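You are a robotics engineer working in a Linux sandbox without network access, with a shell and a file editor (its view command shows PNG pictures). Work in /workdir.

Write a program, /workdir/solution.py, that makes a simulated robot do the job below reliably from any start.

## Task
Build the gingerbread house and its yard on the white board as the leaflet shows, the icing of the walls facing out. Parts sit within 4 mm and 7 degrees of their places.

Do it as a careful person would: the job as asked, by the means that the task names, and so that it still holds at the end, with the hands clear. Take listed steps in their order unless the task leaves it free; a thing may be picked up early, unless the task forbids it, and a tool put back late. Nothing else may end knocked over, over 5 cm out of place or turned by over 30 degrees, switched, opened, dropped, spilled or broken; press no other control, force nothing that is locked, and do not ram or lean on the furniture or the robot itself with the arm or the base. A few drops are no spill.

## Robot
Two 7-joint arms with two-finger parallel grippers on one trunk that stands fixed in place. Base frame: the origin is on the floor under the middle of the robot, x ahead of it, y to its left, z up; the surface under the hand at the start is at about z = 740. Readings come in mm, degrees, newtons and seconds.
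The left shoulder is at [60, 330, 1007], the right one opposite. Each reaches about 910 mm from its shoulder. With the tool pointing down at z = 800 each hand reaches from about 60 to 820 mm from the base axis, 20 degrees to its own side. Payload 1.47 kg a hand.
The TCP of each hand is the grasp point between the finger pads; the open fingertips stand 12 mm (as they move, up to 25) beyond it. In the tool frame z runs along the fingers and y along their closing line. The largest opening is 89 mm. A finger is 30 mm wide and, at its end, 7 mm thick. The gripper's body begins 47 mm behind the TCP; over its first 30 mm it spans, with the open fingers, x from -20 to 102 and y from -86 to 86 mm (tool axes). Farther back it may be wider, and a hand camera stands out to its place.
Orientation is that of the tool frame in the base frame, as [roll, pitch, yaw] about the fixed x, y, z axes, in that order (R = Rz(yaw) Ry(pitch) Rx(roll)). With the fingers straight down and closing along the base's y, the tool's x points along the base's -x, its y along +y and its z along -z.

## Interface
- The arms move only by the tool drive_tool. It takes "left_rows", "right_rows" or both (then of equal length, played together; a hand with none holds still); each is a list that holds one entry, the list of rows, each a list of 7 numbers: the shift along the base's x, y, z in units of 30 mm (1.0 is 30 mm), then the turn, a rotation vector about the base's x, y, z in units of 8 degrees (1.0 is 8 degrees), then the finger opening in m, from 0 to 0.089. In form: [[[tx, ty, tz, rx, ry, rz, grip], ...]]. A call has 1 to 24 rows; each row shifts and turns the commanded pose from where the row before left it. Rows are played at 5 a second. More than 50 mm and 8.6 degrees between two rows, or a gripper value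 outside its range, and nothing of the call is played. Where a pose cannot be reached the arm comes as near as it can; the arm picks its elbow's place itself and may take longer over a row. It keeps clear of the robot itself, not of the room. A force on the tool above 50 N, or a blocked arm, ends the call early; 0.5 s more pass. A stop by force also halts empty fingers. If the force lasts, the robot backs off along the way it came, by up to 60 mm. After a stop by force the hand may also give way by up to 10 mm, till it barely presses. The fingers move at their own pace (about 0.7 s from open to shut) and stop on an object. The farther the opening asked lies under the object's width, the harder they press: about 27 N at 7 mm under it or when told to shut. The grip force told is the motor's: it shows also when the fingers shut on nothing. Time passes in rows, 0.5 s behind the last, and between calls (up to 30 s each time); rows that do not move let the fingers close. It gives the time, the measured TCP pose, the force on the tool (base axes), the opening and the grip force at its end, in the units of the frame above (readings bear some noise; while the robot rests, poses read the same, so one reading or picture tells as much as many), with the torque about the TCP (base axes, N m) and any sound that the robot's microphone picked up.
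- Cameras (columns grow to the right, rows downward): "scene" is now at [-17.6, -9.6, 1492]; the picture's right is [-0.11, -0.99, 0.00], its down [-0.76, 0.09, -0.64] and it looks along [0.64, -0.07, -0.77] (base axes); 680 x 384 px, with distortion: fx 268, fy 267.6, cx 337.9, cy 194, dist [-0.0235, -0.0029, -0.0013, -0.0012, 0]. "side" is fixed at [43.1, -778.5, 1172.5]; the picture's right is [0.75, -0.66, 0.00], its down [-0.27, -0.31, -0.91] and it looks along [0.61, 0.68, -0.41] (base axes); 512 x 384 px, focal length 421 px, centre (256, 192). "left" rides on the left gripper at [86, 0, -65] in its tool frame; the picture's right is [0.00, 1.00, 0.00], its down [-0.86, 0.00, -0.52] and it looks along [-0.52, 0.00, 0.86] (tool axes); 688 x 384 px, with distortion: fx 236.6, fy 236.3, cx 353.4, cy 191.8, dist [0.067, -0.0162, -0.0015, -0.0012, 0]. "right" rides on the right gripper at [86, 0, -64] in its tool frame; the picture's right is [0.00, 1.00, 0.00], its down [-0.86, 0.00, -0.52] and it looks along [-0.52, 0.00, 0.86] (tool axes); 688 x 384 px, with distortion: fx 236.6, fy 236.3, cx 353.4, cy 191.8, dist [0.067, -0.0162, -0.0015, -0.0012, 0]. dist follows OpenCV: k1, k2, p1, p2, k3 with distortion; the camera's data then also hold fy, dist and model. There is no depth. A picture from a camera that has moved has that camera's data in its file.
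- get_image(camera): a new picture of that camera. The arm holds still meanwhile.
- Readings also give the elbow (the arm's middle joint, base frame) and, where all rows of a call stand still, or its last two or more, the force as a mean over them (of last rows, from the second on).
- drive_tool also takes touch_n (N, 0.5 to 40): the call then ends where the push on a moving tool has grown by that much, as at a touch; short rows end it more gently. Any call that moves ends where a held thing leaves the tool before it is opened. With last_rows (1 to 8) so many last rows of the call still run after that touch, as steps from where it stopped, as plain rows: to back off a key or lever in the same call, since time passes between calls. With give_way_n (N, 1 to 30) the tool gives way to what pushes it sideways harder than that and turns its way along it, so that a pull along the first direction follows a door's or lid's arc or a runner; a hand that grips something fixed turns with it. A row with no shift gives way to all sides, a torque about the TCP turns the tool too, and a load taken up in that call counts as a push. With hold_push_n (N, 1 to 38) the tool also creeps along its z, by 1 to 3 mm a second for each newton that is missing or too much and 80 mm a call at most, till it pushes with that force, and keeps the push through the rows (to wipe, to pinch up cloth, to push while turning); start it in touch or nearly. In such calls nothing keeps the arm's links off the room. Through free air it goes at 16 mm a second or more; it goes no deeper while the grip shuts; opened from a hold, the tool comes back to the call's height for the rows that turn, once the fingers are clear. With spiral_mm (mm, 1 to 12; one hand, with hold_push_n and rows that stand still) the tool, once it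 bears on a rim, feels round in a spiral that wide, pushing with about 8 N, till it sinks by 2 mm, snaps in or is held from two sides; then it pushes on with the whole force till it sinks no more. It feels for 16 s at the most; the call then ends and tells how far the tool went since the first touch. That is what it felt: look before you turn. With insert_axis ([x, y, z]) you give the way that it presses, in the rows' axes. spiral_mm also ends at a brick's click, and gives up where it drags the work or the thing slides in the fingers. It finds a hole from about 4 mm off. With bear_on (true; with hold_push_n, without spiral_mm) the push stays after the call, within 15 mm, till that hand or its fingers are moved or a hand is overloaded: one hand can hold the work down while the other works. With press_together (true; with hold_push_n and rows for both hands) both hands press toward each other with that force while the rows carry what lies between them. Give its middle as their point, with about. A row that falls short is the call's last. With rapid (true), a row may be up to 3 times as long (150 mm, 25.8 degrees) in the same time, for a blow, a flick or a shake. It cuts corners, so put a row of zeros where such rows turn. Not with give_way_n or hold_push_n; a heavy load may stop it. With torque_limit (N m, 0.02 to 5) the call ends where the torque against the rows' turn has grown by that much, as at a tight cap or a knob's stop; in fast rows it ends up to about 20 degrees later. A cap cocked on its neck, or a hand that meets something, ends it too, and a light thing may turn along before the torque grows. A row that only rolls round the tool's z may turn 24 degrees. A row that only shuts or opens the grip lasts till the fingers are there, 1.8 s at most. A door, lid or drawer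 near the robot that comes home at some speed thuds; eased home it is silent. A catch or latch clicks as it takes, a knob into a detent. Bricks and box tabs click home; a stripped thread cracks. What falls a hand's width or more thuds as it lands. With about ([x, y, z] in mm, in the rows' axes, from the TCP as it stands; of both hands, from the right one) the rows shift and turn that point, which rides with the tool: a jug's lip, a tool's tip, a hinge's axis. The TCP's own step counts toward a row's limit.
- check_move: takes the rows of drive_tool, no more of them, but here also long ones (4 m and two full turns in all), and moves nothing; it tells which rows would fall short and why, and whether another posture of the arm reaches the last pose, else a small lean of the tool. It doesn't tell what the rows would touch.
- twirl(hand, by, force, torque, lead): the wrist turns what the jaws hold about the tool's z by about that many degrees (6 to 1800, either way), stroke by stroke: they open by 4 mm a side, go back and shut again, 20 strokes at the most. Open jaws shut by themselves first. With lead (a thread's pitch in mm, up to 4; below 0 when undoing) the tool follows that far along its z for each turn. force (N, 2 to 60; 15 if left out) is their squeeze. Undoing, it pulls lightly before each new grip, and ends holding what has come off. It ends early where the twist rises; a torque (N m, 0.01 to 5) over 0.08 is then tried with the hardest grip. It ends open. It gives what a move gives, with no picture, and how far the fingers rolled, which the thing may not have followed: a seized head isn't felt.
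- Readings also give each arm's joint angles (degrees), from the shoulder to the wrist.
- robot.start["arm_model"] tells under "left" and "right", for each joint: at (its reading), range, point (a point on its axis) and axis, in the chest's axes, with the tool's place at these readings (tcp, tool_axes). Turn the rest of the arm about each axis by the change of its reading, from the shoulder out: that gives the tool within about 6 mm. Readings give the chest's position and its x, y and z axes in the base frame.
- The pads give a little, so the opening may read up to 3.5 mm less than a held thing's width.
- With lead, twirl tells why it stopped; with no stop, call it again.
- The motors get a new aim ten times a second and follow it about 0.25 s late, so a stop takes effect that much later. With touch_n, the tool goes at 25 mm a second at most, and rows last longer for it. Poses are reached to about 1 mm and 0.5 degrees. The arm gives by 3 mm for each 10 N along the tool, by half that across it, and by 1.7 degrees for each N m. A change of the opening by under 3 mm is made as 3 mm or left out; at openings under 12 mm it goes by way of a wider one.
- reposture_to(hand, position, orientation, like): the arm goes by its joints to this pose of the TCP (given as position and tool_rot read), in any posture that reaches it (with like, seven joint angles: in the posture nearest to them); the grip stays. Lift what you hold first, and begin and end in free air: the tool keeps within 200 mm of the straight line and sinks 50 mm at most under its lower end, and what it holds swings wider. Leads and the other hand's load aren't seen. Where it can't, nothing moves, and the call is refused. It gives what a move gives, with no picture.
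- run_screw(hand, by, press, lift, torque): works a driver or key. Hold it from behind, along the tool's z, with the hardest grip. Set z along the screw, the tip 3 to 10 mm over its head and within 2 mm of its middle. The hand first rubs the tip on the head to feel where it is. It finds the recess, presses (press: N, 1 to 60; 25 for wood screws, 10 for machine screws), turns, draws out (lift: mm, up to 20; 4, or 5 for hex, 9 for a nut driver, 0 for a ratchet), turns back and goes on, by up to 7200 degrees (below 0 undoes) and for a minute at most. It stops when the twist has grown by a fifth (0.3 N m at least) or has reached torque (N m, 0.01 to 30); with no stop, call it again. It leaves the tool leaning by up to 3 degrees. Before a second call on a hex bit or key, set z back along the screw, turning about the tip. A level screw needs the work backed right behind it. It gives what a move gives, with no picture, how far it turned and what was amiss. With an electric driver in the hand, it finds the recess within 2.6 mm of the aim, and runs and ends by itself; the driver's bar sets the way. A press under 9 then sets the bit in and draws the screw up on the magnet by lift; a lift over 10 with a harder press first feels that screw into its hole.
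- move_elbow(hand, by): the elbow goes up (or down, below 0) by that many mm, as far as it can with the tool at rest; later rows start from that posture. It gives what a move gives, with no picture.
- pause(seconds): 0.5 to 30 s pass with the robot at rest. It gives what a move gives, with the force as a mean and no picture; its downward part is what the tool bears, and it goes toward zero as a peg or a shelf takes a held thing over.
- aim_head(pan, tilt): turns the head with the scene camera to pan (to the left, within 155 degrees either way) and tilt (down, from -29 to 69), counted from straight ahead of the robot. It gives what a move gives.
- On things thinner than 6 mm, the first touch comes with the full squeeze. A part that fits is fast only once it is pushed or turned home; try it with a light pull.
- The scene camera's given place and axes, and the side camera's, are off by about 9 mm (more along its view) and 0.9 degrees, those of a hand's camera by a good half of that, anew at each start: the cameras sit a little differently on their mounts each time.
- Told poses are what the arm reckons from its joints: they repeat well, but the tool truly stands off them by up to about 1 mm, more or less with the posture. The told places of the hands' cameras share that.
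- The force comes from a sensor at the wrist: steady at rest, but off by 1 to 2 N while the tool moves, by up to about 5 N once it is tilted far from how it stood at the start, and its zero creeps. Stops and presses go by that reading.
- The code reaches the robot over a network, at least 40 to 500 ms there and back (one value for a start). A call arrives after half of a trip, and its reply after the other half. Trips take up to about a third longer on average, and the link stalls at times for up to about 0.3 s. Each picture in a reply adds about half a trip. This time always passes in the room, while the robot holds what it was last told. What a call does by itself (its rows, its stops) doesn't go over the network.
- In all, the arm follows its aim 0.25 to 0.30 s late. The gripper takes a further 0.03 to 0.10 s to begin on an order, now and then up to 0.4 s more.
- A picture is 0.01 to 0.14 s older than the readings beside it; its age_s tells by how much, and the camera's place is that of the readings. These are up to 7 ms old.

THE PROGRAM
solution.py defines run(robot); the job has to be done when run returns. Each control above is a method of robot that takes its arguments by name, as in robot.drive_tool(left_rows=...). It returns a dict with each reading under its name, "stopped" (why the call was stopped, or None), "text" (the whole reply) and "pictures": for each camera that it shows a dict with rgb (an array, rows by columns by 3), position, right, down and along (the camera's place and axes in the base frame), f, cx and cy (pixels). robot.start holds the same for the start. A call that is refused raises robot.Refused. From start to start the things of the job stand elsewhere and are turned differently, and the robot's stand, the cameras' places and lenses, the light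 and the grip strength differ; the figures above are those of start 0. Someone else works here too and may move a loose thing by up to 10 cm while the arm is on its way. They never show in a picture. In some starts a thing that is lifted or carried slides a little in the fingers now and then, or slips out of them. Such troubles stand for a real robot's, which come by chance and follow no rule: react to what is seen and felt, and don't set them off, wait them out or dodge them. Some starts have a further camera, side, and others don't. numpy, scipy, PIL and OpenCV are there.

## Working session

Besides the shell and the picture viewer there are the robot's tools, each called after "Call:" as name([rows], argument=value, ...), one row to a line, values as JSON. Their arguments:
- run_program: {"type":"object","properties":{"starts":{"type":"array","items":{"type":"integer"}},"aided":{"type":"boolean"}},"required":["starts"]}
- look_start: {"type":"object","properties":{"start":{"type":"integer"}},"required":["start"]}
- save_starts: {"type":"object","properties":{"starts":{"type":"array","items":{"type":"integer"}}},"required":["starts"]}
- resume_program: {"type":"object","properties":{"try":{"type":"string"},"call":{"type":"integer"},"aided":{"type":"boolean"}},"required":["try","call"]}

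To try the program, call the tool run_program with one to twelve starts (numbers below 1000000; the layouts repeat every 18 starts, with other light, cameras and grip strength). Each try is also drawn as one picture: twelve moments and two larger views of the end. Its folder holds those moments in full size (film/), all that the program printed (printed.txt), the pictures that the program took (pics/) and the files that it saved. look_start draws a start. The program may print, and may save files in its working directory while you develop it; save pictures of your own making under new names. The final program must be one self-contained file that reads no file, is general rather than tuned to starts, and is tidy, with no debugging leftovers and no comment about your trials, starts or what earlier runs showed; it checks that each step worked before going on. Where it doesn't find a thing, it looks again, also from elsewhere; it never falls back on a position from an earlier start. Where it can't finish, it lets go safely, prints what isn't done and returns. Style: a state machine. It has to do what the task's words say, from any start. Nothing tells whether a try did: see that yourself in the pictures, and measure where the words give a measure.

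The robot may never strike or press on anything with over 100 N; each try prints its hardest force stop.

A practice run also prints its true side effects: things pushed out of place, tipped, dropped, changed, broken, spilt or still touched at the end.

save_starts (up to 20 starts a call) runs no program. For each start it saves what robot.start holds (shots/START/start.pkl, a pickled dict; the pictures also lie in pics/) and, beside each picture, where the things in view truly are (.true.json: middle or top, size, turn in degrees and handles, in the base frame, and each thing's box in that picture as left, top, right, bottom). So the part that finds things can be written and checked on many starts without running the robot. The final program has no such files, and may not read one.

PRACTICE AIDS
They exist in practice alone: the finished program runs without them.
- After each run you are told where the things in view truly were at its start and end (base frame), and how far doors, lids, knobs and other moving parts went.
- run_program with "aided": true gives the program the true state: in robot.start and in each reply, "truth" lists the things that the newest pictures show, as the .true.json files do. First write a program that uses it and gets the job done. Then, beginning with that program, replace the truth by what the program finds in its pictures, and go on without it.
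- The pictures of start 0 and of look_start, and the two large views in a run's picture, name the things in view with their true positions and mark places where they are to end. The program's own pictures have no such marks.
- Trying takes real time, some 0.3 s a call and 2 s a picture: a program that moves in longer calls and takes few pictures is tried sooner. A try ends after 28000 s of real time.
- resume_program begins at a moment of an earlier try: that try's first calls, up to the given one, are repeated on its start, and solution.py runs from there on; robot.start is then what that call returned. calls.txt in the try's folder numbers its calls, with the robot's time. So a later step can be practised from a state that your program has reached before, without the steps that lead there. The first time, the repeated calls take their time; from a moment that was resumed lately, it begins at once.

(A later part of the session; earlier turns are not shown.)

```bash
cd /workdir; ls . src dev runs; wc -l src/*; cat src/10_geom.py src/20_shapes.py
```

```text
.:
dev
pics
runs
shots
solution.py
src
start0

dev:
base.py
base2.py
cal.pkl
cal0.py
ex1.py
ex2.py
ex3.py
ex4.py
geo.py
lib.py
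m8.npy
mont.py
t1.py
t10.py
t11.py
t2.py
t3.py
t4.py
t5.py
t6.py
t7.py
t8.py
t9.py

runs:
002_start1
003_start2
004_start9
005_start8
006_start3
007_start19
007_start20
007_start23
007_start24
007_start25
007_start26
007_start28
007_start29
007_start30
007_start34
009_start51
010_start36
010_start37
010_start39
010_start42
010_start43
010_start45
010_start46
010_start48
010_start49

src:
10_geom.py
20_shapes.py
25_kit.py
27_hand.py
30_view.py
33_fit.py
35_search.py
40_arm.py
   87 src/10_geom.py
  127 src/20_shapes.py
   82 src/25_kit.py
   47 src/27_hand.py
  132 src/30_view.py
   64 src/33_fit.py
  107 src/35_search.py
  121 src/40_arm.py
  767 total
import collections
import enum
import functools
import itertools

import cv2
import numpy as np
from scipy.ndimage import gaussian_filter1d
from scipy.optimize import least_squares
from scipy.spatial.transform import Rotation

# ------------------------------------------------------------------ poses
# Millimetres, degrees and newtons throughout. A pose is a 4 x 4 matrix.

X, Y, Z = np.eye(3)


def unit(v):
    v = np.asarray(v, float)
    return v / np.maximum(np.linalg.norm(v, axis=-1, keepdims=True), 1e-9)


def length(v):
    return float(np.linalg.norm(v))


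def frame(place=(0, 0, 0), axes=None):
    pose = np.eye(4)
    pose[:3, 3] = place
    if axes is not None:
        pose[:3, :3] = axes
    return pose


def shift(*offset):
    return frame(np.hstack(offset))


def turn(rotation_vector):
    return frame(axes=cv2.Rodrigues(np.radians(np.asarray(rotation_vector, float)))[0])


def inverse(pose):
    return frame(-pose[:3, 3] @ pose[:3, :3], pose[:3, :3].T)


def apply(pose, points):
    return np.asarray(points, float) @ pose[:3, :3].T + pose[:3, 3]


def rotation_of(pose):
    return Rotation.from_matrix(pose[:3, :3]).as_rotvec(degrees=True)


def motion(step):
    """The pose for a shift and a rotation vector, given as six numbers."""
    return shift(step[:3]) @ turn(step[3:])


def step_between(a, b):
    """The six numbers that lead from pose a to pose b, in the axes of a."""
    between = inverse(a) @ b
    return np.r_[between[:3, 3], rotation_of(between)]


def apart(a, b):
    """Distance and angle between two poses."""
    step = step_between(a, b)
    return length(step[:3]), length(step[3:])


def angle_between(a, b):
    return float(np.degrees(np.arccos(np.clip(unit(a) @ unit(b), -1, 1))))


def bearing(v):
    return float(np.degrees(np.arctan2(v[1], v[0])))


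def direction(angle):
    return np.array([np.cos(np.radians(angle)), np.sin(np.radians(angle)), 0.0])


def level_pose(pose):
    return shift(pose[:3, 3]) @ turn(Z * bearing(pose[:3, 0]))


# ------------------------------------------------------------------ shapes
# A solid is a list of flat faces, a face a list of loops: its outline
# (anticlockwise as seen from outside) and its holes (clockwise).


def loop_normal(loop):
    return unit(np.cross(loop, np.roll(loop, -1, 0)).sum(0))


def bands(*rings):
    """The faces between successive rings of corners."""
    return [[np.array([low[i - 1], low[i], high[i], high[i - 1]])]
            for low, high in zip(rings, rings[1:]) for i in range(len(low))]


def loft(*rings):
    return [[rings[0][::-1]], [rings[-1]]] + bands(*rings)


def level(outline, z):
    return np.c_[np.array(outline, float), np.full(len(outline), float(z))]


def rectangle(x, y, width, depth):
    return np.array([(1, -1), (1, 1), (-1, 1), (-1, -1)]) * (width / 2, depth / 2) + (x, y)


def circle(x, y, diameter, corners=16):
    return np.array([direction(360 * i / corners)[:2] for i in range(corners)]) * diameter / 2 + (x, y)


def rounded(width, depth, radius):
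    return np.array([centre + radius * direction(90 * (quarter - 1) + angle)[:2]
                     for quarter, centre in enumerate(rectangle(0, 0, width - 2 * radius, depth - 2 * radius))
                     for angle in range(0, 91, 30)])


def box(x, y, z):
    outline = rectangle(np.mean(x), np.mean(y), np.ptp(x), np.ptp(y))
    return loft(level(outline, min(z)), level(outline, max(z)))


def plate(right_half, thickness=7.0):
    """An upright plate in the x-z plane, from the right half of its outline."""
    half = np.array(right_half, float)
    outline = np.vstack([half, (half[half[:, 0] > 0] * (-1, 1))[::-1]])
    return loft(*[np.insert(outline, 1, y, axis=1) for y in (thickness / 2, -thickness / 2)])


def moved(faces, pose):
    return [[apply(pose, loop) for loop in face] for face in faces]


def turned(*profile):
    """A round solid from pairs of diameter and height."""
    return loft(*[level(circle(0, 0, diameter), z) for diameter, z in profile])


class Shape:
    """Solids as samples: along the edges for fitting, over the faces for colour and clearance."""

    def __init__(self, solids, spacing=2.0, bevelled=False):
        self.solids = solids
        edges, skin, triangles = [], [], []
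        for colour, faces in solids:
            open_edges = {}
            for face in faces:
                normal = loop_normal(face[0])
                skin += [(point, normal, colour) for point in self._spread(face, normal, 2 * spacing)]
                for loop in face:
                    triangles += [(loop[0], a, b, normal) for a, b in zip(loop[1:], loop[2:])]
                    for a, b in zip(loop, np.roll(loop, -1, 0)):
                        key = tuple((a + b).round(3))
                        if key in open_edges:
                            count = max(1, round(length(b - a) / spacing))
                            edges += [(a + (b - a) * (i + 0.5) / count, unit(b - a), normal, open_edges[key])
                                      for i in range(count)]
                        open_edges[key] = normal
        self.edge, self.along, self.normal_a, self.normal_b = map(np.array, zip(*edges))
        self.skin, self.skin_normal, self.skin_colour = map(np.array, zip(*skin))
        self.triangles = np.array(triangles)
        bend = (self.normal_a * self.normal_b).sum(1)
        self.crease = bend < 0.8
        if bevelled:
            self.crease &= (bend < 0.5) | (np.maximum(self.normal_a, self.normal_b)[:, 2] < 0.99)
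        self.cloud = np.vstack([self.skin, self.edge[self.crease][::2]])
        self.low, self.high = self.triangles[:, :3].min((0, 1)), self.triangles[:, :3].max((0, 1))
        self.middle = (self.low + self.high) / 2
        self.radius = length(self.high - self.low) / 2

    @staticmethod
    def _spread(face, normal, spacing):
        across = unit(face[0][1] - face[0][0])
        axes = np.array([across, np.cross(normal, across)])
        flat = [((loop - face[0][0]) @ axes.T).astype(np.float32) for loop in face]
        lines = []
        for low, high in zip(flat[0].min(0), flat[0].max(0)):
            count = max(1, round(float(high - low) / spacing))
            lines.append(low + (high - low) * (np.arange(count) + 0.5) / count)
        return [face[0][0] + np.array(spot) @ axes for spot in itertools.product(*lines)
                if sum(cv2.pointPolygonTest(loop, spot, False) > 0 for loop in flat) == 1]

    def hides(self, eye, points):
        """Which points lie behind this shape as seen from the eye, all in the shape's own frame."""
        hidden = np.zeros(len(points), bool)
        rays = points - eye
        near = np.linalg.norm(np.cross(unit(rays), self.middle - eye), axis=1) < self.radius
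        if near.any():
            front = self.triangles[((eye - self.triangles[:, 0]) * self.triangles[:, 3]).sum(1) > 0]
            a, b, c = (front[:, i] - eye for i in range(3))
            normal, rays = front[:, 3], rays[near]
            winding = np.sign((np.cross(b - a, c - a) * normal).sum(1))
            inside = (rays - 0.8 * unit(rays)) @ normal.T < (a * normal).sum(1)
            for u, v in ((a, b), (b, c), (c, a)):
                inside &= rays @ (np.cross(u, v).T * winding) <= 0
            hidden[near] = inside @ winding > 0
        return hidden


def assembly(*bodies):
    return Shape([(colour, moved(faces, pose)) for shape, pose in bodies for colour, faces in shape.solids], 4.0)


class Colour(enum.IntEnum):
    BISCUIT, PALE, GREEN, WHITE, STRIPED, BRICK, RED, YELLOW, PURPLE, TRAY, OTHER = range(11)
```

```bash
cd /workdir; cat src/25_kit.py src/27_hand.py src/30_view.py
```

```text
# ------------------------------------------------------------------ the kit
# A part's frame: origin under its middle, x along its width, z up, icing towards -y.
# The board's frame: origin in the middle of its top, x to the right, y to the back.

TABLE = 740.0
BOARD_THICKNESS = 18.0
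SLOT_DEPTH = 12.0
PITCH = 35.0
APEX = 107.0
TAB_FROM_RIDGE = 33.0
HOUSE_Y = 40.0


def board_faces():
    bevel, top, faces = 1.2, [level(rounded(246, 226, 12), 0)], []

    def recess(outline, grow):
        rings = [level(outline(grow), 0), level(outline(0), -1.7), level(outline(0), -SLOT_DEPTH)]
        faces.extend(bands(*rings))
        return rings[0]

    holes = [lambda g: rectangle(0, HOUSE_Y, 101 + g, 98 + g)]
    for side in (-1, 1):
        holes += [lambda g, s=side: rectangle(109 * s, HOUSE_Y, 7.8 + g, 61 + g),
                  lambda g, s=side: rectangle(92 * s, -72, 25 + g, 7.8 + g),
                  lambda g, s=side: circle(32 * s, -48, 8.25 + g, 12)]
    top += [recess(hole, 2 * bevel)[::-1] for hole in holes]
    island = recess(lambda g: rectangle(0, HOUSE_Y, 84.8 + g, 82 + g)[::-1], -2 * bevel)
    foot = level(rounded(246, 226, 12), -BOARD_THICKNESS)
    return faces + [top, [island[::-1]], [foot[::-1]]] + bands(foot, top[0])


def gable_faces():
    down, out = direction(-PITCH)[:2], direction(90 - PITCH)[:2]
    tab = [np.array([0, APEX]) + down * (TAB_FROM_RIDGE + along) + out * up
           for along, up in ((7.3, 0), (7.3, 9), (5.3, 11), (-5.3, 11), (-7.3, 9), (-7.3, 0))]
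    return plate([(48, 0), (50, 2), (50, 72), *tab, (0, APEX)])


def roof_faces():
    """Lying flat: origin under the knob, x towards the eave, y along the ridge."""
    loops = [rectangle(5.5, 0, 77, 124)] + [rectangle(0, y, 16.5, 9)[::-1] for y in (-45, 45)]
    low, high = [level(loop, 0) for loop in loops], [level(loop, 7) for loop in loops]
    return [high, [loop[::-1] for loop in low]] + [face for pair in zip(low, high) for face in bands(*pair)]


def cane_faces():
    """The shaft stands on the origin and the hook points along x."""
    spine = [(0, 0, 0)] + [(11 - 11 * np.cos(np.radians(a)), 57 + 11 * np.sin(np.radians(a)), a)
                           for a in range(0, 181, 30)] + [(22, 51, 180)]
    return loft(*[apply(shift(x, 0, z) @ turn(Y * a), level(circle(0, 0, 7.8, 10), 0)) for x, z, a in spine])


BOARD = Shape([(Colour.WHITE, board_faces())], 3.0, bevelled=True)
GABLE = Shape([(Colour.BISCUIT, gable_faces())])
WALL = Shape([(Colour.BISCUIT, plate([(38, 0), (40, 2), (40, 68)]))])
ROOF = Shape([(Colour.BISCUIT, roof_faces()), (Colour.WHITE, turned((17, 7), (17, 20), (13, 26)))])
CHIMNEY = Shape([(Colour.BRICK, plate([(0, 9.7), (14, 0), (17, 0), (17, 12), (12, 17.5), (12, 41)], 24)),
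                 (Colour.WHITE, box((-13.5, 13.5), (-13.5, 13.5), (41, 45)))], 1.5)
FENCE = Shape([(Colour.PALE, plate([(28.5, 0), (30, 1.5), (30, 34), (24, 41), (18, 34), (18, 27), (6, 27),
                                       (6, 34), (0, 41)]))], 1.5)
LOWER_TREE = Shape([(Colour.GREEN, plate([(10.5, 0), (12, 1.5), (12, 12.5), (27, 12.5), (18.3, 29.7), (21.7, 29.7),
                                          (13, 46.7), (15.5, 46.7), (7.5, 64), (4.2, 64), (4.2, 35.3)]))], 1.5)
UPPER_TREE = Shape([(Colour.GREEN, plate([(4.15, 23), (4.15, 2), (6.15, 0), (27, 0), (18.2, 17.2), (21.7, 17.2),
                                          (13, 34.5), (15.5, 34.5), (2, 68)]))], 1.5)
CANE = Shape([(Colour.STRIPED, cane_faces())], 1.5)
GUMDROPS = {colour: Shape([(colour, turned((18, 0), (18, 13), (13, 20)))], 1.5)
            for colour in (Colour.RED, Colour.YELLOW, Colour.PURPLE)}

# The racks, with their origins in the middle of their tops, and what stands in them.
HOUSE_RACK = Shape([(Colour.PALE, box((-124.5, 124.5), (-39, 39), (-16, 0)))], 4.0)
YARD_RACK = Shape([(Colour.PALE, box((-124.5, 124.5), (-64.5, 64.5), (-16, 0)))], 4.0)
RACK_TOP = TABLE + 21
TRAY_FLOOR = TABLE + 5
TRAY_SPANS = {HOUSE_RACK: (-242, 54), YARD_RACK: (-177, 78)}
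RACKED = {
    HOUSE_RACK: [(shape, shift(62 * side, y, -12)) for shape, y in ((GABLE, 24), (WALL, -24)) for side in (1, -1)],
    YARD_RACK: [(shape, shift(40 * side, y, -12)) for shape, y in ((FENCE, -45), (LOWER_TREE, 0), (UPPER_TREE, 45))
                for side in (-1, 1)] + [(CANE, shift(108 * side, 20, -16) @ turn(Z * 90)) for side in (-1, 1)]}
LEAFLET = Shape([(Colour.WHITE, moved(box((-210, 210), (0, 2), (0, 297)), turn(X * -25)))], 6.0)


# ------------------------------------------------------------------ the hand

PAD_HALF_WIDTH = 15.5


def fingertip(opening):
    """How far the fingertips stand beyond the TCP."""
    return np.sqrt(55 ** 2 - (opening / 2 - 8.6) ** 2) - 30


@functools.lru_cache(None)
def hand_sections(opening):
    """The hand in the tool frame as convex outlines in y and z, each with its span in x."""
    inner, tip = opening / 2, fingertip(opening)
    pivot, joint = np.array([35, -91]), np.array([inner + 26.4, tip - 61])
    link = unit(joint - pivot)
    knuckle = pivot + 46 * link + 27 * np.array([link[1], -link[0]])
    finger = [((-PAD_HALF_WIDTH, PAD_HALF_WIDTH), rectangle(inner + 3.5, tip - 19.5, 7, 39)),
              ((-10, 10), rectangle(inner + 10.5, tip - 25.5, 7, 33)),
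              ((-8, 8), [(inner + 15, tip - 42), joint + (6, 1), joint - (0, 8), (inner + 4, tip - 50)]),
              ((-8, 8), [joint + (4, 3), joint - (4, 0), knuckle + 2 * link, knuckle - 2 * link, pivot + (8, -6)]),
              ((-15, 15), [(inner + 4, tip - 45), (inner + 11, tip - 40), (inner + 17, tip - 47), (27, -78), (13, -78)])]
    body = [((-27, 27), rectangle(0, -85, 110, 76)), ((-45, 45), rectangle(0, -190, 100, 140)),
            ((70, 110), rectangle(0, -73, 50, 50)), ((27, 80), rectangle(0, -105, 50, 40)),
            ((-60, -27), rectangle(0, -99, 60, 42))]
    sections = [(span, np.array(outline, float) * (side, 1)) for span, outline in finger for side in (-1, 1)] + body
    return [(span, cv2.convexHull(np.float32(outline))[:, 0].astype(float)) for span, outline in sections]


@functools.lru_cache(None)
def finger_shape(opening):
    return Shape([(Colour.OTHER, loft(*[np.insert(outline, 0, x, axis=1) for x in span]))
                  for span, outline in hand_sections(opening)[:10]], 8.0)


def hand_gap(opening, points):
    """About the least distance from the hand to points in the tool frame; below zero inside it."""
    least = np.inf
    for (low, high), outline in hand_sections(round(opening)):
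        across = np.maximum(low - points[:, 0], points[:, 0] - high)
        sides = unit(np.roll(outline, -1, 0) - outline)[:, ::-1] * (1, -1)
        within = (points[:, 1:] @ sides.T - (outline * sides).sum(1)).max(1)
        gaps = np.where((across > 0) & (within > 0), np.hypot(across, within), np.maximum(across, within))
        least = min(least, gaps.min(initial=np.inf))
    return least


# ------------------------------------------------------------------ pictures


WEAK_STEP = 0.22
# From and to which hue each colour runs, and between which strengths it begins to count.
HUES = {Colour.BISCUIT: (36, 61, 0.42, 0.6), Colour.PALE: (60, 74, 0.45, 0.65), Colour.GREEN: (100, 140, 0.25, 0.45),
        Colour.BRICK: (16, 31, 0.55, 0.8), Colour.RED: (3, 16, 0.9, 1.25), Colour.YELLOW: (79, 92, 0.6, 0.95),
        Colour.PURPLE: (-70, -35, 0.25, 0.45), Colour.TRAY: (0, 16, 0.25, 0.4)}


class View:
    """A picture with its camera; for a hand's camera also the tool's pose and opening."""

    def __init__(self, picture, tool=None, opening=0.0, correction=np.eye(4), white=(1, 1, 1)):
        left, _, right = np.linalg.svd(np.array([picture['right'], picture['down'], picture['along']], float).T)
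        self.told = frame(picture['position'], left @ right)
        self.pose = self.told @ correction
        self.tool, self.opening = tool, opening
        self.focal = np.array([picture['f'], picture.get('fy', picture['f'])], float)
        self.centre = np.array([picture['cx'], picture['cy']]) - 0.4
        self.distortion = np.array(picture.get('dist', np.zeros(5)), float)
        self.rgb = np.float32(picture['rgb'] / np.array(white) * np.mean(white))
        self.size = np.array(self.rgb.shape[1::-1])
        self._cues = {}

    @property
    def eye(self):
        return self.pose[:3, 3]

    def project(self, points):
        """Pixels of points in the base frame; far outside the picture for what the lens can't see."""
        local = (points - self.eye) @ self.pose[:3, :3]
        depth = np.maximum(local[..., 2], 1e-3)
        x, y = local[..., 0] / depth, local[..., 1] / depth
        k1, k2, p1, p2, k3 = self.distortion
        r = np.minimum(x * x + y * y, 3.2)
        radial = 1 + r * (k1 + r * (k2 + r * k3))
        return np.stack([x * radial + 2 * p1 * x * y + p2 * (r + 2 * x * x),
                         y * radial + 2 * p2 * x * y + p1 * (r + 2 * y * y)], -1) * self.focal + self.centre

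    def rays(self, pixels):
        flat = (np.asarray(pixels, float).reshape(-1, 1, 2) - self.centre) / self.focal
        flat = cv2.undistortPoints(flat, np.eye(3), self.distortion)[:, 0]
        return unit(np.c_[flat, np.ones(len(flat))] @ self.pose[:3, :3].T)

    def at_height(self, pixels, z):
        rays = self.rays(pixels)
        return self.eye + rays * ((z - self.eye[2]) / np.minimum(rays[:, 2], -1e-3))[:, None]

    def contains(self, pixels, margin=4):
        return ((pixels > margin) & (pixels < self.size - 1 - margin)).all(-1)

    def sees(self, points, bodies):
        """Which points are in the picture and hidden neither by the fingers nor by one of the bodies."""
        seen = self.contains(self.project(points))
        if self.tool is not None:
            bodies = [*bodies, (finger_shape(round(self.opening)), self.tool)]
        for shape, pose in bodies:
            back = inverse(pose)
            seen[seen] = ~shape.hides(apply(back, self.eye), apply(back, points[seen]))
        return seen

    def outline(self, shape, pose, bodies):
        """Indices of the edge samples of a shape that should show."""
        towards = unit(apply(inverse(pose), self.eye) - shape.edge)
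        a, b = (towards * shape.normal_a).sum(1), (towards * shape.normal_b).sum(1)
        shown = np.flatnonzero((a * b < 0) | (shape.crease & (np.minimum(a, b) > 0.08)))
        return shown[self.sees(apply(pose, shape.edge[shown]), [(shape, pose), *bodies])]

    def contrast(self):
        """Channels in which a step means much the same in light and in shade."""
        red, green, blue = np.moveaxis(np.sqrt(self.rgb + 10), -1, 0)
        return np.dstack([(red + green + blue) / 3, red - green, (red + green) / 2 - blue])

    def likeness(self):
        """For each pixel, how much it looks like each Colour, from 0 to 1."""
        red, green, blue = np.moveaxis(cv2.GaussianBlur(self.rgb, (0, 0), 0.7) + 4, -1, 0)
        warm, yellow = np.log(red / green), np.log(green / blue)
        hue, vivid = np.degrees(np.arctan2(yellow, warm)), np.hypot(warm, yellow)
        bright = np.maximum(np.maximum(red, green), blue)

        def ramp(value, none, full):
            return np.clip((value - none) / (full - none), 0, 1)

        maps = np.zeros(self.rgb.shape[:2] + (len(Colour),), np.float32)
        for colour, (low, high, dull, rich) in HUES.items():
            maps[..., colour] = (ramp(hue, low - 4, low) * ramp(hue, high + 4, high) * ramp(vivid, dull, rich)
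                                 * ramp(bright, 22, 36))
        maps[..., Colour.WHITE] = ramp(vivid, 0.22, 0.12) * ramp(bright, 70, 110)
        stripes = cv2.blur(maps[..., [Colour.WHITE, Colour.TRAY]], (9, 9)).min(2)
        maps[..., Colour.STRIPED] = ramp(stripes, 0.02, 0.12) * (1 - maps[..., Colour.PALE])
        return maps

    def clear(self):
        """Where the picture isn't taken up by the fingers."""
        mask = np.zeros(self.rgb.shape[:2], np.uint8)
        mask[2:-2, 2:-2] = 1
        if self.tool is not None:
            for triangle in self.project(apply(self.tool, finger_shape(round(self.opening)).triangles[:, :3])):
                cv2.fillConvexPoly(mask, np.int32(triangle.clip(-3000, 3000)), 0)
        return mask

    def cues(self, blur):
        """Smoothed maps for searching: the doubled edge direction in two channels, then the colours."""
        if blur not in self._cues:
            smooth = cv2.GaussianBlur(self.contrast, (0, 0), 0.7)
            dx, dy = (cv2.Sobel(smooth, cv2.CV_32F, *order) / 8 for order in ((1, 0), (0, 1)))
            doubled = np.dstack([(dy * dy - dx * dx).sum(2), -2 * (dx * dy).sum(2)])
            doubled /= (dx * dx + dy * dy).sum(2, keepdims=True) + WEAK_STEP ** 2
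            ridges = cv2.GaussianBlur(doubled, (0, 0), blur) - cv2.GaussianBlur(doubled, (0, 0), 2 + 3 * blur)
            self._cues[blur] = np.dstack([ridges * (1.3 + 0.5 * blur), cv2.GaussianBlur(self.likeness, (0, 0), blur / 2)])
        return self._cues[blur]

    def steps(self, pixels, along, reach):
        """The three clearest steps across the direction along at each pixel: offsets and strengths."""
        across = along[:, ::-1] * (-1, 1)
        offsets = np.arange(-reach - 2.5, reach + 2.6, 0.5)
        profile = 0
        for aside in (-1, 0, 1):
            spots = ((pixels + aside * along)[:, None] + across[:, None] * offsets[:, None]).astype(np.float32)
            profile = profile + cv2.remap(self.contrast, spots, None, cv2.INTER_CUBIC, borderMode=cv2.BORDER_REPLICATE)
        slope = np.linalg.norm(gaussian_filter1d(profile, 1.3, axis=1, order=1), axis=2)[:, 4:-4] * 2 / 3
        before, here, after = slope[:, :-2], slope[:, 1:-1], slope[:, 2:]
        peaks = np.where((here >= before) & (here > after), here, 0)
        places = offsets[5:-5] + 0.25 * np.clip((before - after) / np.minimum(before + after - 2 * here, -1e-6), -1, 1)
        best = np.argsort(-peaks, 1)[:, :3]
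        return across, np.take_along_axis(places, best, 1), np.take_along_axis(peaks, best, 1)
```

```bash
cd /workdir; cat src/33_fit.py src/35_search.py src/40_arm.py
```

```text
# ------------------------------------------------------------------ fitting shapes to pictures

Fit = collections.namedtuple('Fit', 'pose information support samples')


def fit(shape, pose, views, spread, bodies=(), reaches=(4, 2.5, 2)):
    """Moves a shape so that its edges lie on the pictures' edges.

    spread tells how far it may have moved along and about its own axes; bodies may hide it.
    The result's support is the share of its visible edges that the pictures confirm.
    """
    start, prior = pose, np.diag(1 / np.square(np.maximum(spread, 1e-3)))
    nudges = np.array([motion(0.01 * step) for step in np.eye(6)])
    information, agreement = prior, []
    for reach in reaches:
        matches = []
        for view in views:
            shown = view.outline(shape, pose, bodies)
            if len(shown):
                points = shape.edge[shown]
                pixels = view.project(apply(pose, points))
                along = view.project(apply(pose, points + shape.along[shown])) - pixels
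                across, offsets, strengths = view.steps(pixels, unit(along), reach)
                clarity = strengths ** 2 / (strengths ** 2 + WEAK_STEP ** 2) * strengths / (strengths[:, :1] + 1e-6)
                weight = np.minimum(np.linalg.norm(along, axis=1), 1)
                matches.append((view, points, across, (pixels * across).sum(1)[:, None] + offsets, clarity, weight))
        for width in np.geomspace(reach * 0.6, max(reach * 0.25, 0.6), 4):
            information, pull, agreement = prior.copy(), -prior @ step_between(start, pose), []
            for view, points, across, found, clarity, weight in matches:
                here = (view.project(apply(pose, points)) * across).sum(1)
                slopes = np.array([(view.project(apply(pose @ nudge, points)) * across).sum(1) - here
                                   for nudge in nudges]).T / 0.01
                errors = found - here[:, None]
                trust = clarity * np.exp(-0.5 * (errors / width) ** 2)
                trust *= weight[:, None] / (trust.sum(1, keepdims=True) + 0.3)
                information += slopes.T @ (slopes * trust.sum(1, keepdims=True))
                pull += slopes.T @ (trust * errors).sum(1)
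                agreement.append(np.c_[(clarity * np.exp(-0.5 * errors ** 2)).max(1) * weight, weight])
            pose = pose @ motion(1.3 * np.linalg.solve(information, pull))
    confirmed, samples = np.vstack(agreement).sum(0) if agreement else (0.0, 0.0)
    return Fit(pose, information - prior, float(confirmed / max(samples, 1)), float(samples))


def calibrate(views, fits):
    """Finds how a hand's camera really sits, from the board as it was fitted in several pictures.

    Returns the correction to the told camera pose, the board's pose, and each picture's misfit.
    """
    first = level_pose(fits[0].pose)
    arm_noise = np.diag(np.square([0.3, 0.3, 0.3, 0.08, 0.08, 0.08]))
    scales = [np.linalg.cholesky(np.linalg.inv(np.linalg.inv(found.information + 1e-3 * np.eye(6)) + arm_noise)).T
              for found in fits]

    def board(guess):
        return first @ motion(np.r_[guess[6:9], 0, 0, guess[9]])

    def misfits(guess):
        return np.array([scale @ step_between(board(guess), view.told @ motion(guess[:6]) @ inverse(view.pose) @ found.pose)
                         for view, found, scale in zip(views, fits, scales)])

    best = least_squares(lambda guess: np.r_[misfits(guess).ravel(), guess[:6] / (6, 6, 12, 1, 1, 1)], np.zeros(10)).x
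    return motion(best[:6]), board(best), np.linalg.norm(misfits(best), axis=1)


# ------------------------------------------------------------------ searching pictures for shapes

DICE = np.random.default_rng(0)
Sighting = collections.namedtuple('Sighting', 'pose support colour samples')


def scatter(spread, count):
    """Random small motions; spread gives their sizes along and about the axes."""
    steps = DICE.normal(size=(count, 6)) * spread
    poses = np.tile(np.eye(4), (count, 1, 1))
    poses[:, :3, 3], poses[:, :3, :3] = steps[:, :3], Rotation.from_rotvec(steps[:, 3:], degrees=True).as_matrix()
    return poses


def resemblance(shape, poses, views, blur, count):
    """A quick score for each of many poses, from so many samples of the shape's edges and faces."""
    edge, skin = (np.linspace(0, len(samples) - 1, count).astype(int) for samples in (shape.edge, shape.skin))
    axes, places = np.swapaxes(poses[:, :3, :3], 1, 2), poses[:, None, :3, 3]
    points = np.vstack([shape.edge[edge], shape.edge[edge] + shape.along[edge], shape.skin[skin]]) @ axes + places
    score = np.zeros(len(poses))
    for view in views:
        eye = ((view.eye - places) @ poses[:, :3, :3])[:, 0]
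        a, b, front = (eye @ normals.T > (normals * samples).sum(1) for normals, samples in (
            (shape.normal_a[edge], shape.edge[edge]), (shape.normal_b[edge], shape.edge[edge]),
            (shape.skin_normal[skin], shape.skin[skin])))
        pixels = view.project(points)
        u, v = np.moveaxis(np.clip(pixels + 0.5, 0, view.size - 1).astype(int), -1, 0)
        along = unit(pixels[:, count:-count] - pixels[:, :count])
        cues, clear = view.cues(blur), view.clear[v, u]
        lined = (cues[v[:, :count], u[:, :count], 0] * (2 * along[..., 0] ** 2 - 1)
                 + cues[v[:, :count], u[:, :count], 1] * 2 * along[..., 0] * along[..., 1])
        tinted = cues[v[:, -count:], u[:, -count:], 2 + shape.skin_colour[skin]]
        showing = (a != b) + 0.4 * (a & b & shape.crease[edge])
        score += ((lined - 0.15) * showing * clear[:, :count]).sum(1) / np.maximum(showing.sum(1), 1)
        score += ((tinted - 0.4) * front * clear[:, -count:]).sum(1) / np.maximum(front.sum(1), 1)
    return score


def guesses(shape, views, rests, count):
    """Poses that put a shape onto pixels of its colour; rests are its poses before any turn or level shift."""
    colour = shape.skin_colour[0]
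    weights = [(view.likeness[..., colour] * view.clear).ravel().astype(float) ** 2 + 1e-9 for view in views]
    poses = []
    for view, weight in zip(views, weights):
        share = 1 + int(count * weight.sum() / sum(map(np.sum, weights)))
        v, u = np.divmod(DICE.choice(len(weight), share, p=weight / weight.sum()), view.size[0])
        some = scatter((0, 0, 0, 0, 0, 1e4), share) @ np.array(rests)[DICE.integers(len(rests), size=share)]
        spots = shape.skin[DICE.choice(np.flatnonzero(shape.skin_colour == colour), share)]
        spots = np.einsum('nij,nj->ni', some[:, :3, :3], spots) + some[:, :3, 3]
        some[:, :3, 3] += view.at_height(np.c_[u, v], spots[:, 2]) - spots
        poses.append(some)
    poses = np.vstack(poses)
    return poses[(np.abs(poses[:, :2, 3] - (600, 0)) < (400, 800)).all(1)]


def judge(shape, found, views, bodies):
    """A fit together with how much of the shape shows its proper colour."""
    tints = [np.zeros(0)]
    for view in views:
        facing = (unit(apply(inverse(found.pose), view.eye) - shape.skin) * shape.skin_normal).sum(1)
        points = apply(found.pose, shape.skin)
        seen = facing > 0.25
        seen[seen] = view.sees(points[seen], [(shape, found.pose), *bodies])
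        u, v = np.int32(view.project(points[seen]) + 0.5).T
        tints.append(view.likeness[v, u, shape.skin_colour[seen]])
    tints = np.hstack(tints)
    return Sighting(found.pose, found.support, tints.sum() / max(len(tints), 1), found.samples)


def search(shape, views, poses, spread, bodies=(), wanted=4, slack=None):
    """The best sightings that grow out of the given poses, best first.

    spread tells how far a pose may be from the truth in the base frame's directions, about the shape's middle;
    slack is the freedom of the last fit in the shape's own axes.
    """
    nearest = min(length(apply(poses[0], shape.middle) - view.eye) for view in views)
    blurs = [6, 3, 1.5] if 240 * shape.radius / nearest > 110 else [3, 1.5, 1]
    for count, keep in ((30, 2500), (100, 400)):
        if len(poses) > keep:
            scores = [resemblance(shape, poses[i:i + 2000], views, blurs[0], count) for i in range(0, len(poses), 2000)]
            poses = poses[np.argsort(-np.hstack(scores))[:keep]]
    corners = np.array([shape.low, shape.high, (shape.low[0], *shape.high[1:])])
    leaders = []
    while len(poses) and len(leaders) < 3 * wanted:
        leaders.append(poses[0])
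        gaps = np.linalg.norm(np.c_[corners, np.ones(3)] @ np.swapaxes(poses - poses[0], 1, 2), axis=2).max(1)
        poses = poses[gaps > 0.25 * shape.radius + 5]
    climbed = []
    for pose in leaders:
        for blur, scale in zip(np.repeat(blurs, 3), np.geomspace(1, 0.12, 9)):
            middle = shift(apply(pose, shape.middle))
            trials = np.vstack([[pose], middle @ scatter(np.array(spread) * scale, 60) @ inverse(middle) @ pose])
            scores = resemblance(shape, trials, views, blur, 160)
            pose = trials[scores.argmax()]
        climbed.append((scores.max(), pose))
    sightings = []
    for _, pose in sorted(climbed, key=lambda pair: -pair[0]):
        if len(sightings) < wanted and all(max(apart(pose, other.pose)) > 4 for other in sightings):
            found = fit(shape, pose, views, spread if slack is None else slack, bodies, (blurs[0] + 1, 3, 2.5, 2))
            sightings.append(judge(shape, found, views, bodies))
    return sorted(sightings, key=lambda sighting: -merit(sighting))


def merit(sighting):
    return (sighting.support + 0.5 * min(sighting.colour, 0.75)) * sighting.samples / (sighting.samples + 12)


# ------------------------------------------------------------------ the arms

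DOWN = frame(axes=np.diag([-1.0, 1.0, -1.0]))
ARM_SPAN = 649.0
WRIST_OFFSET = 76.0
WRIST_TO_TCP = 247.0


def tool_pose(place, yaw, lean=(0, 0, 0)):
    """Fingers down, camera towards yaw + 180 degrees, then leaned by a level rotation vector."""
    return shift(place) @ turn(lean) @ turn(Z * yaw) @ DOWN


class Arm:
    """One arm: its kinematics, and moves that keep track of the commanded pose."""

    def __init__(self, robot, side):
        self.robot, self.side = robot, side
        self.sign = 1 if side == 'left' else -1
        model, chest = robot.start['arm_model'][side], np.array(robot.start['chest position'], float)
        self.zero, self.limits = np.array(model['at'], float), np.array(model['range'], float)
        self.pivots, self.axes = np.array(model['point']) + chest, unit(model['axis'])
        self.tool = frame(np.array(model['tcp']) + chest, np.array(model['tool_axes']).T)
        self.shoulder = chest + (60, 330 * self.sign, 0)
        self.home = tool_pose((380, 400 * self.sign, 1000), 180)
        self.read(robot.start)
        self.aim, self.grip = self.pose, min(self.opening, 89.0)

    def read(self, reply):
        def reading(name):
            return np.array(reply[f'{self.side}_{name}'], float)

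        self.pose = frame(reading('position'), Rotation.from_euler('xyz', reading('tool_rot'), degrees=True).as_matrix())
        self.force, self.joints = reading('ft_force'), reading('joint angles')
        self.opening, self.squeeze = float(reading('opening')), float(reading('gripper_force'))
        self.stopped = reply['stopped']

    def forward(self, joints):
        moved, pivots, axes = np.eye(4), [], []
        for pivot, axis, angle in zip(self.pivots, self.axes, joints - self.zero):
            pivots.append(apply(moved, pivot))
            axes.append(moved[:3, :3] @ axis)
            moved = shift(pivots[-1]) @ turn(axes[-1] * angle) @ shift(-pivots[-1]) @ moved
        return moved @ self.tool, np.array(pivots), np.array(axes)

    def posture(self, pose):
        """Joint angles for a pose with the elbow up and the arm least twisted."""
        joints = np.array([bearing(pose[:3, 3] - self.shoulder), 0, 0, 90, 0, 80, 0.0])
        for attempt in range(80):
            tool, pivots, axes = self.forward(joints)
            error = np.r_[(pose - tool)[:3, 3] / 300, np.radians(rotation_of(pose @ inverse(tool)))]
            jacobian = np.c_[np.cross(axes, tool[:3, 3] - pivots) / 300, axes].T
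            solver = jacobian.T @ np.linalg.inv(jacobian @ jacobian.T + 1e-4 * np.eye(6))
            change = solver @ error
            if attempt < 60:
                change -= 0.3 * (np.eye(7) - solver @ jacobian) @ np.radians(joints * (0, 0, 1, 0, 1, 0, 0))
            change *= min(1, 0.2 / max(1e-9, np.abs(change).max()))
            joints = np.clip(joints + np.degrees(change), self.limits[:, 0] + 2, self.limits[:, 1] - 2)
        return joints

    def spare_reach(self, pose):
        """By how much the arm could stretch farther at this pose."""
        axis = pose[:3, 2]
        wrist = pose[:3, 3] - WRIST_TO_TCP * axis - self.shoulder
        along = wrist @ axis
        return ARM_SPAN - np.hypot(along, length(wrist - along * axis) - WRIST_OFFSET)

    def roll(self, pose):
        """How far the camera is turned from pointing away from the shoulder."""
        outward = (pose[:3, 3] - self.shoulder) @ pose[:3, :3]
        return bearing(outward)

    def split(self, pose):
        """A pose as place, yaw and lean; the yaw is counted so that the wrist never passes its stop."""
        axis = pose[:3, 2]
        lean = unit(np.cross(-Z, axis)) * angle_between(-Z, axis)
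        yaw = bearing(-(turn(-lean) @ pose)[:3, 0])
        outward = bearing(pose[:3, 3] - self.shoulder)
        return np.r_[pose[:3, 3], outward + (yaw - outward) % 360, lean]

    def path(self, start, goal, stride, swing=8.0):
        """Poses from start to goal, at most stride mm and swing degrees apart."""
        a, b = self.split(start), self.split(goal)
        count = int(np.ceil(max(length((b - a)[:3]) / stride, length((b - a)[3:]) / swing, 1e-6)))
        return [tool_pose(c[:3], c[3], c[4:]) for c in np.linspace(a, b, count + 1)[1:]]

    def rows(self, poses):
        return [[float(v) for v in np.r_[(b - a)[:3, 3] / 30, rotation_of(b @ inverse(a)) / 8, self.grip / 1000]]
                for a, b in zip([self.aim] + poses, poses)]

    def move(self, *goals, stride=40.0, **options):
        """Drives through the goals; tells whether it got to the end without a stop."""
        poses = []
        for start, goal in zip((self.aim,) + goals, goals):
            poses += self.path(start, goal, stride)
        for first in range(0, len(poses), 24):
            stretch = poses[first:first + 24]
            self.read(self.robot.drive_tool(**{f'{self.side}_rows': [self.rows(stretch)]}, **options))
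            distance, angle = apart(self.pose, stretch[-1])
            astray = distance > 2.5 + 0.3 * length(self.force) or angle > 2.5
            self.aim = self.pose if self.stopped or astray else stretch[-1]
            if self.stopped or astray:
                return False
        return True

        self.grip = float(np.clip(opening, 0, 89))
        self.read(self.robot.drive_tool(**{f'{self.side}_rows': [self.rows([self.aim] * 2)]}))

    def reposture(self, pose):
        """Goes by the joints to a pose in free air, in the posture that leaves the most play."""
        angles = Rotation.from_matrix(pose[:3, :3]).as_euler('xyz', degrees=True)
        try:
            self.read(self.robot.reposture_to(hand=self.side, position=pose[:3, 3].tolist(),
                                              orientation=angles.tolist(), like=self.posture(pose).tolist()))
        except self.robot.Refused:
            return False
        self.aim = self.pose
        return not self.stopped
```

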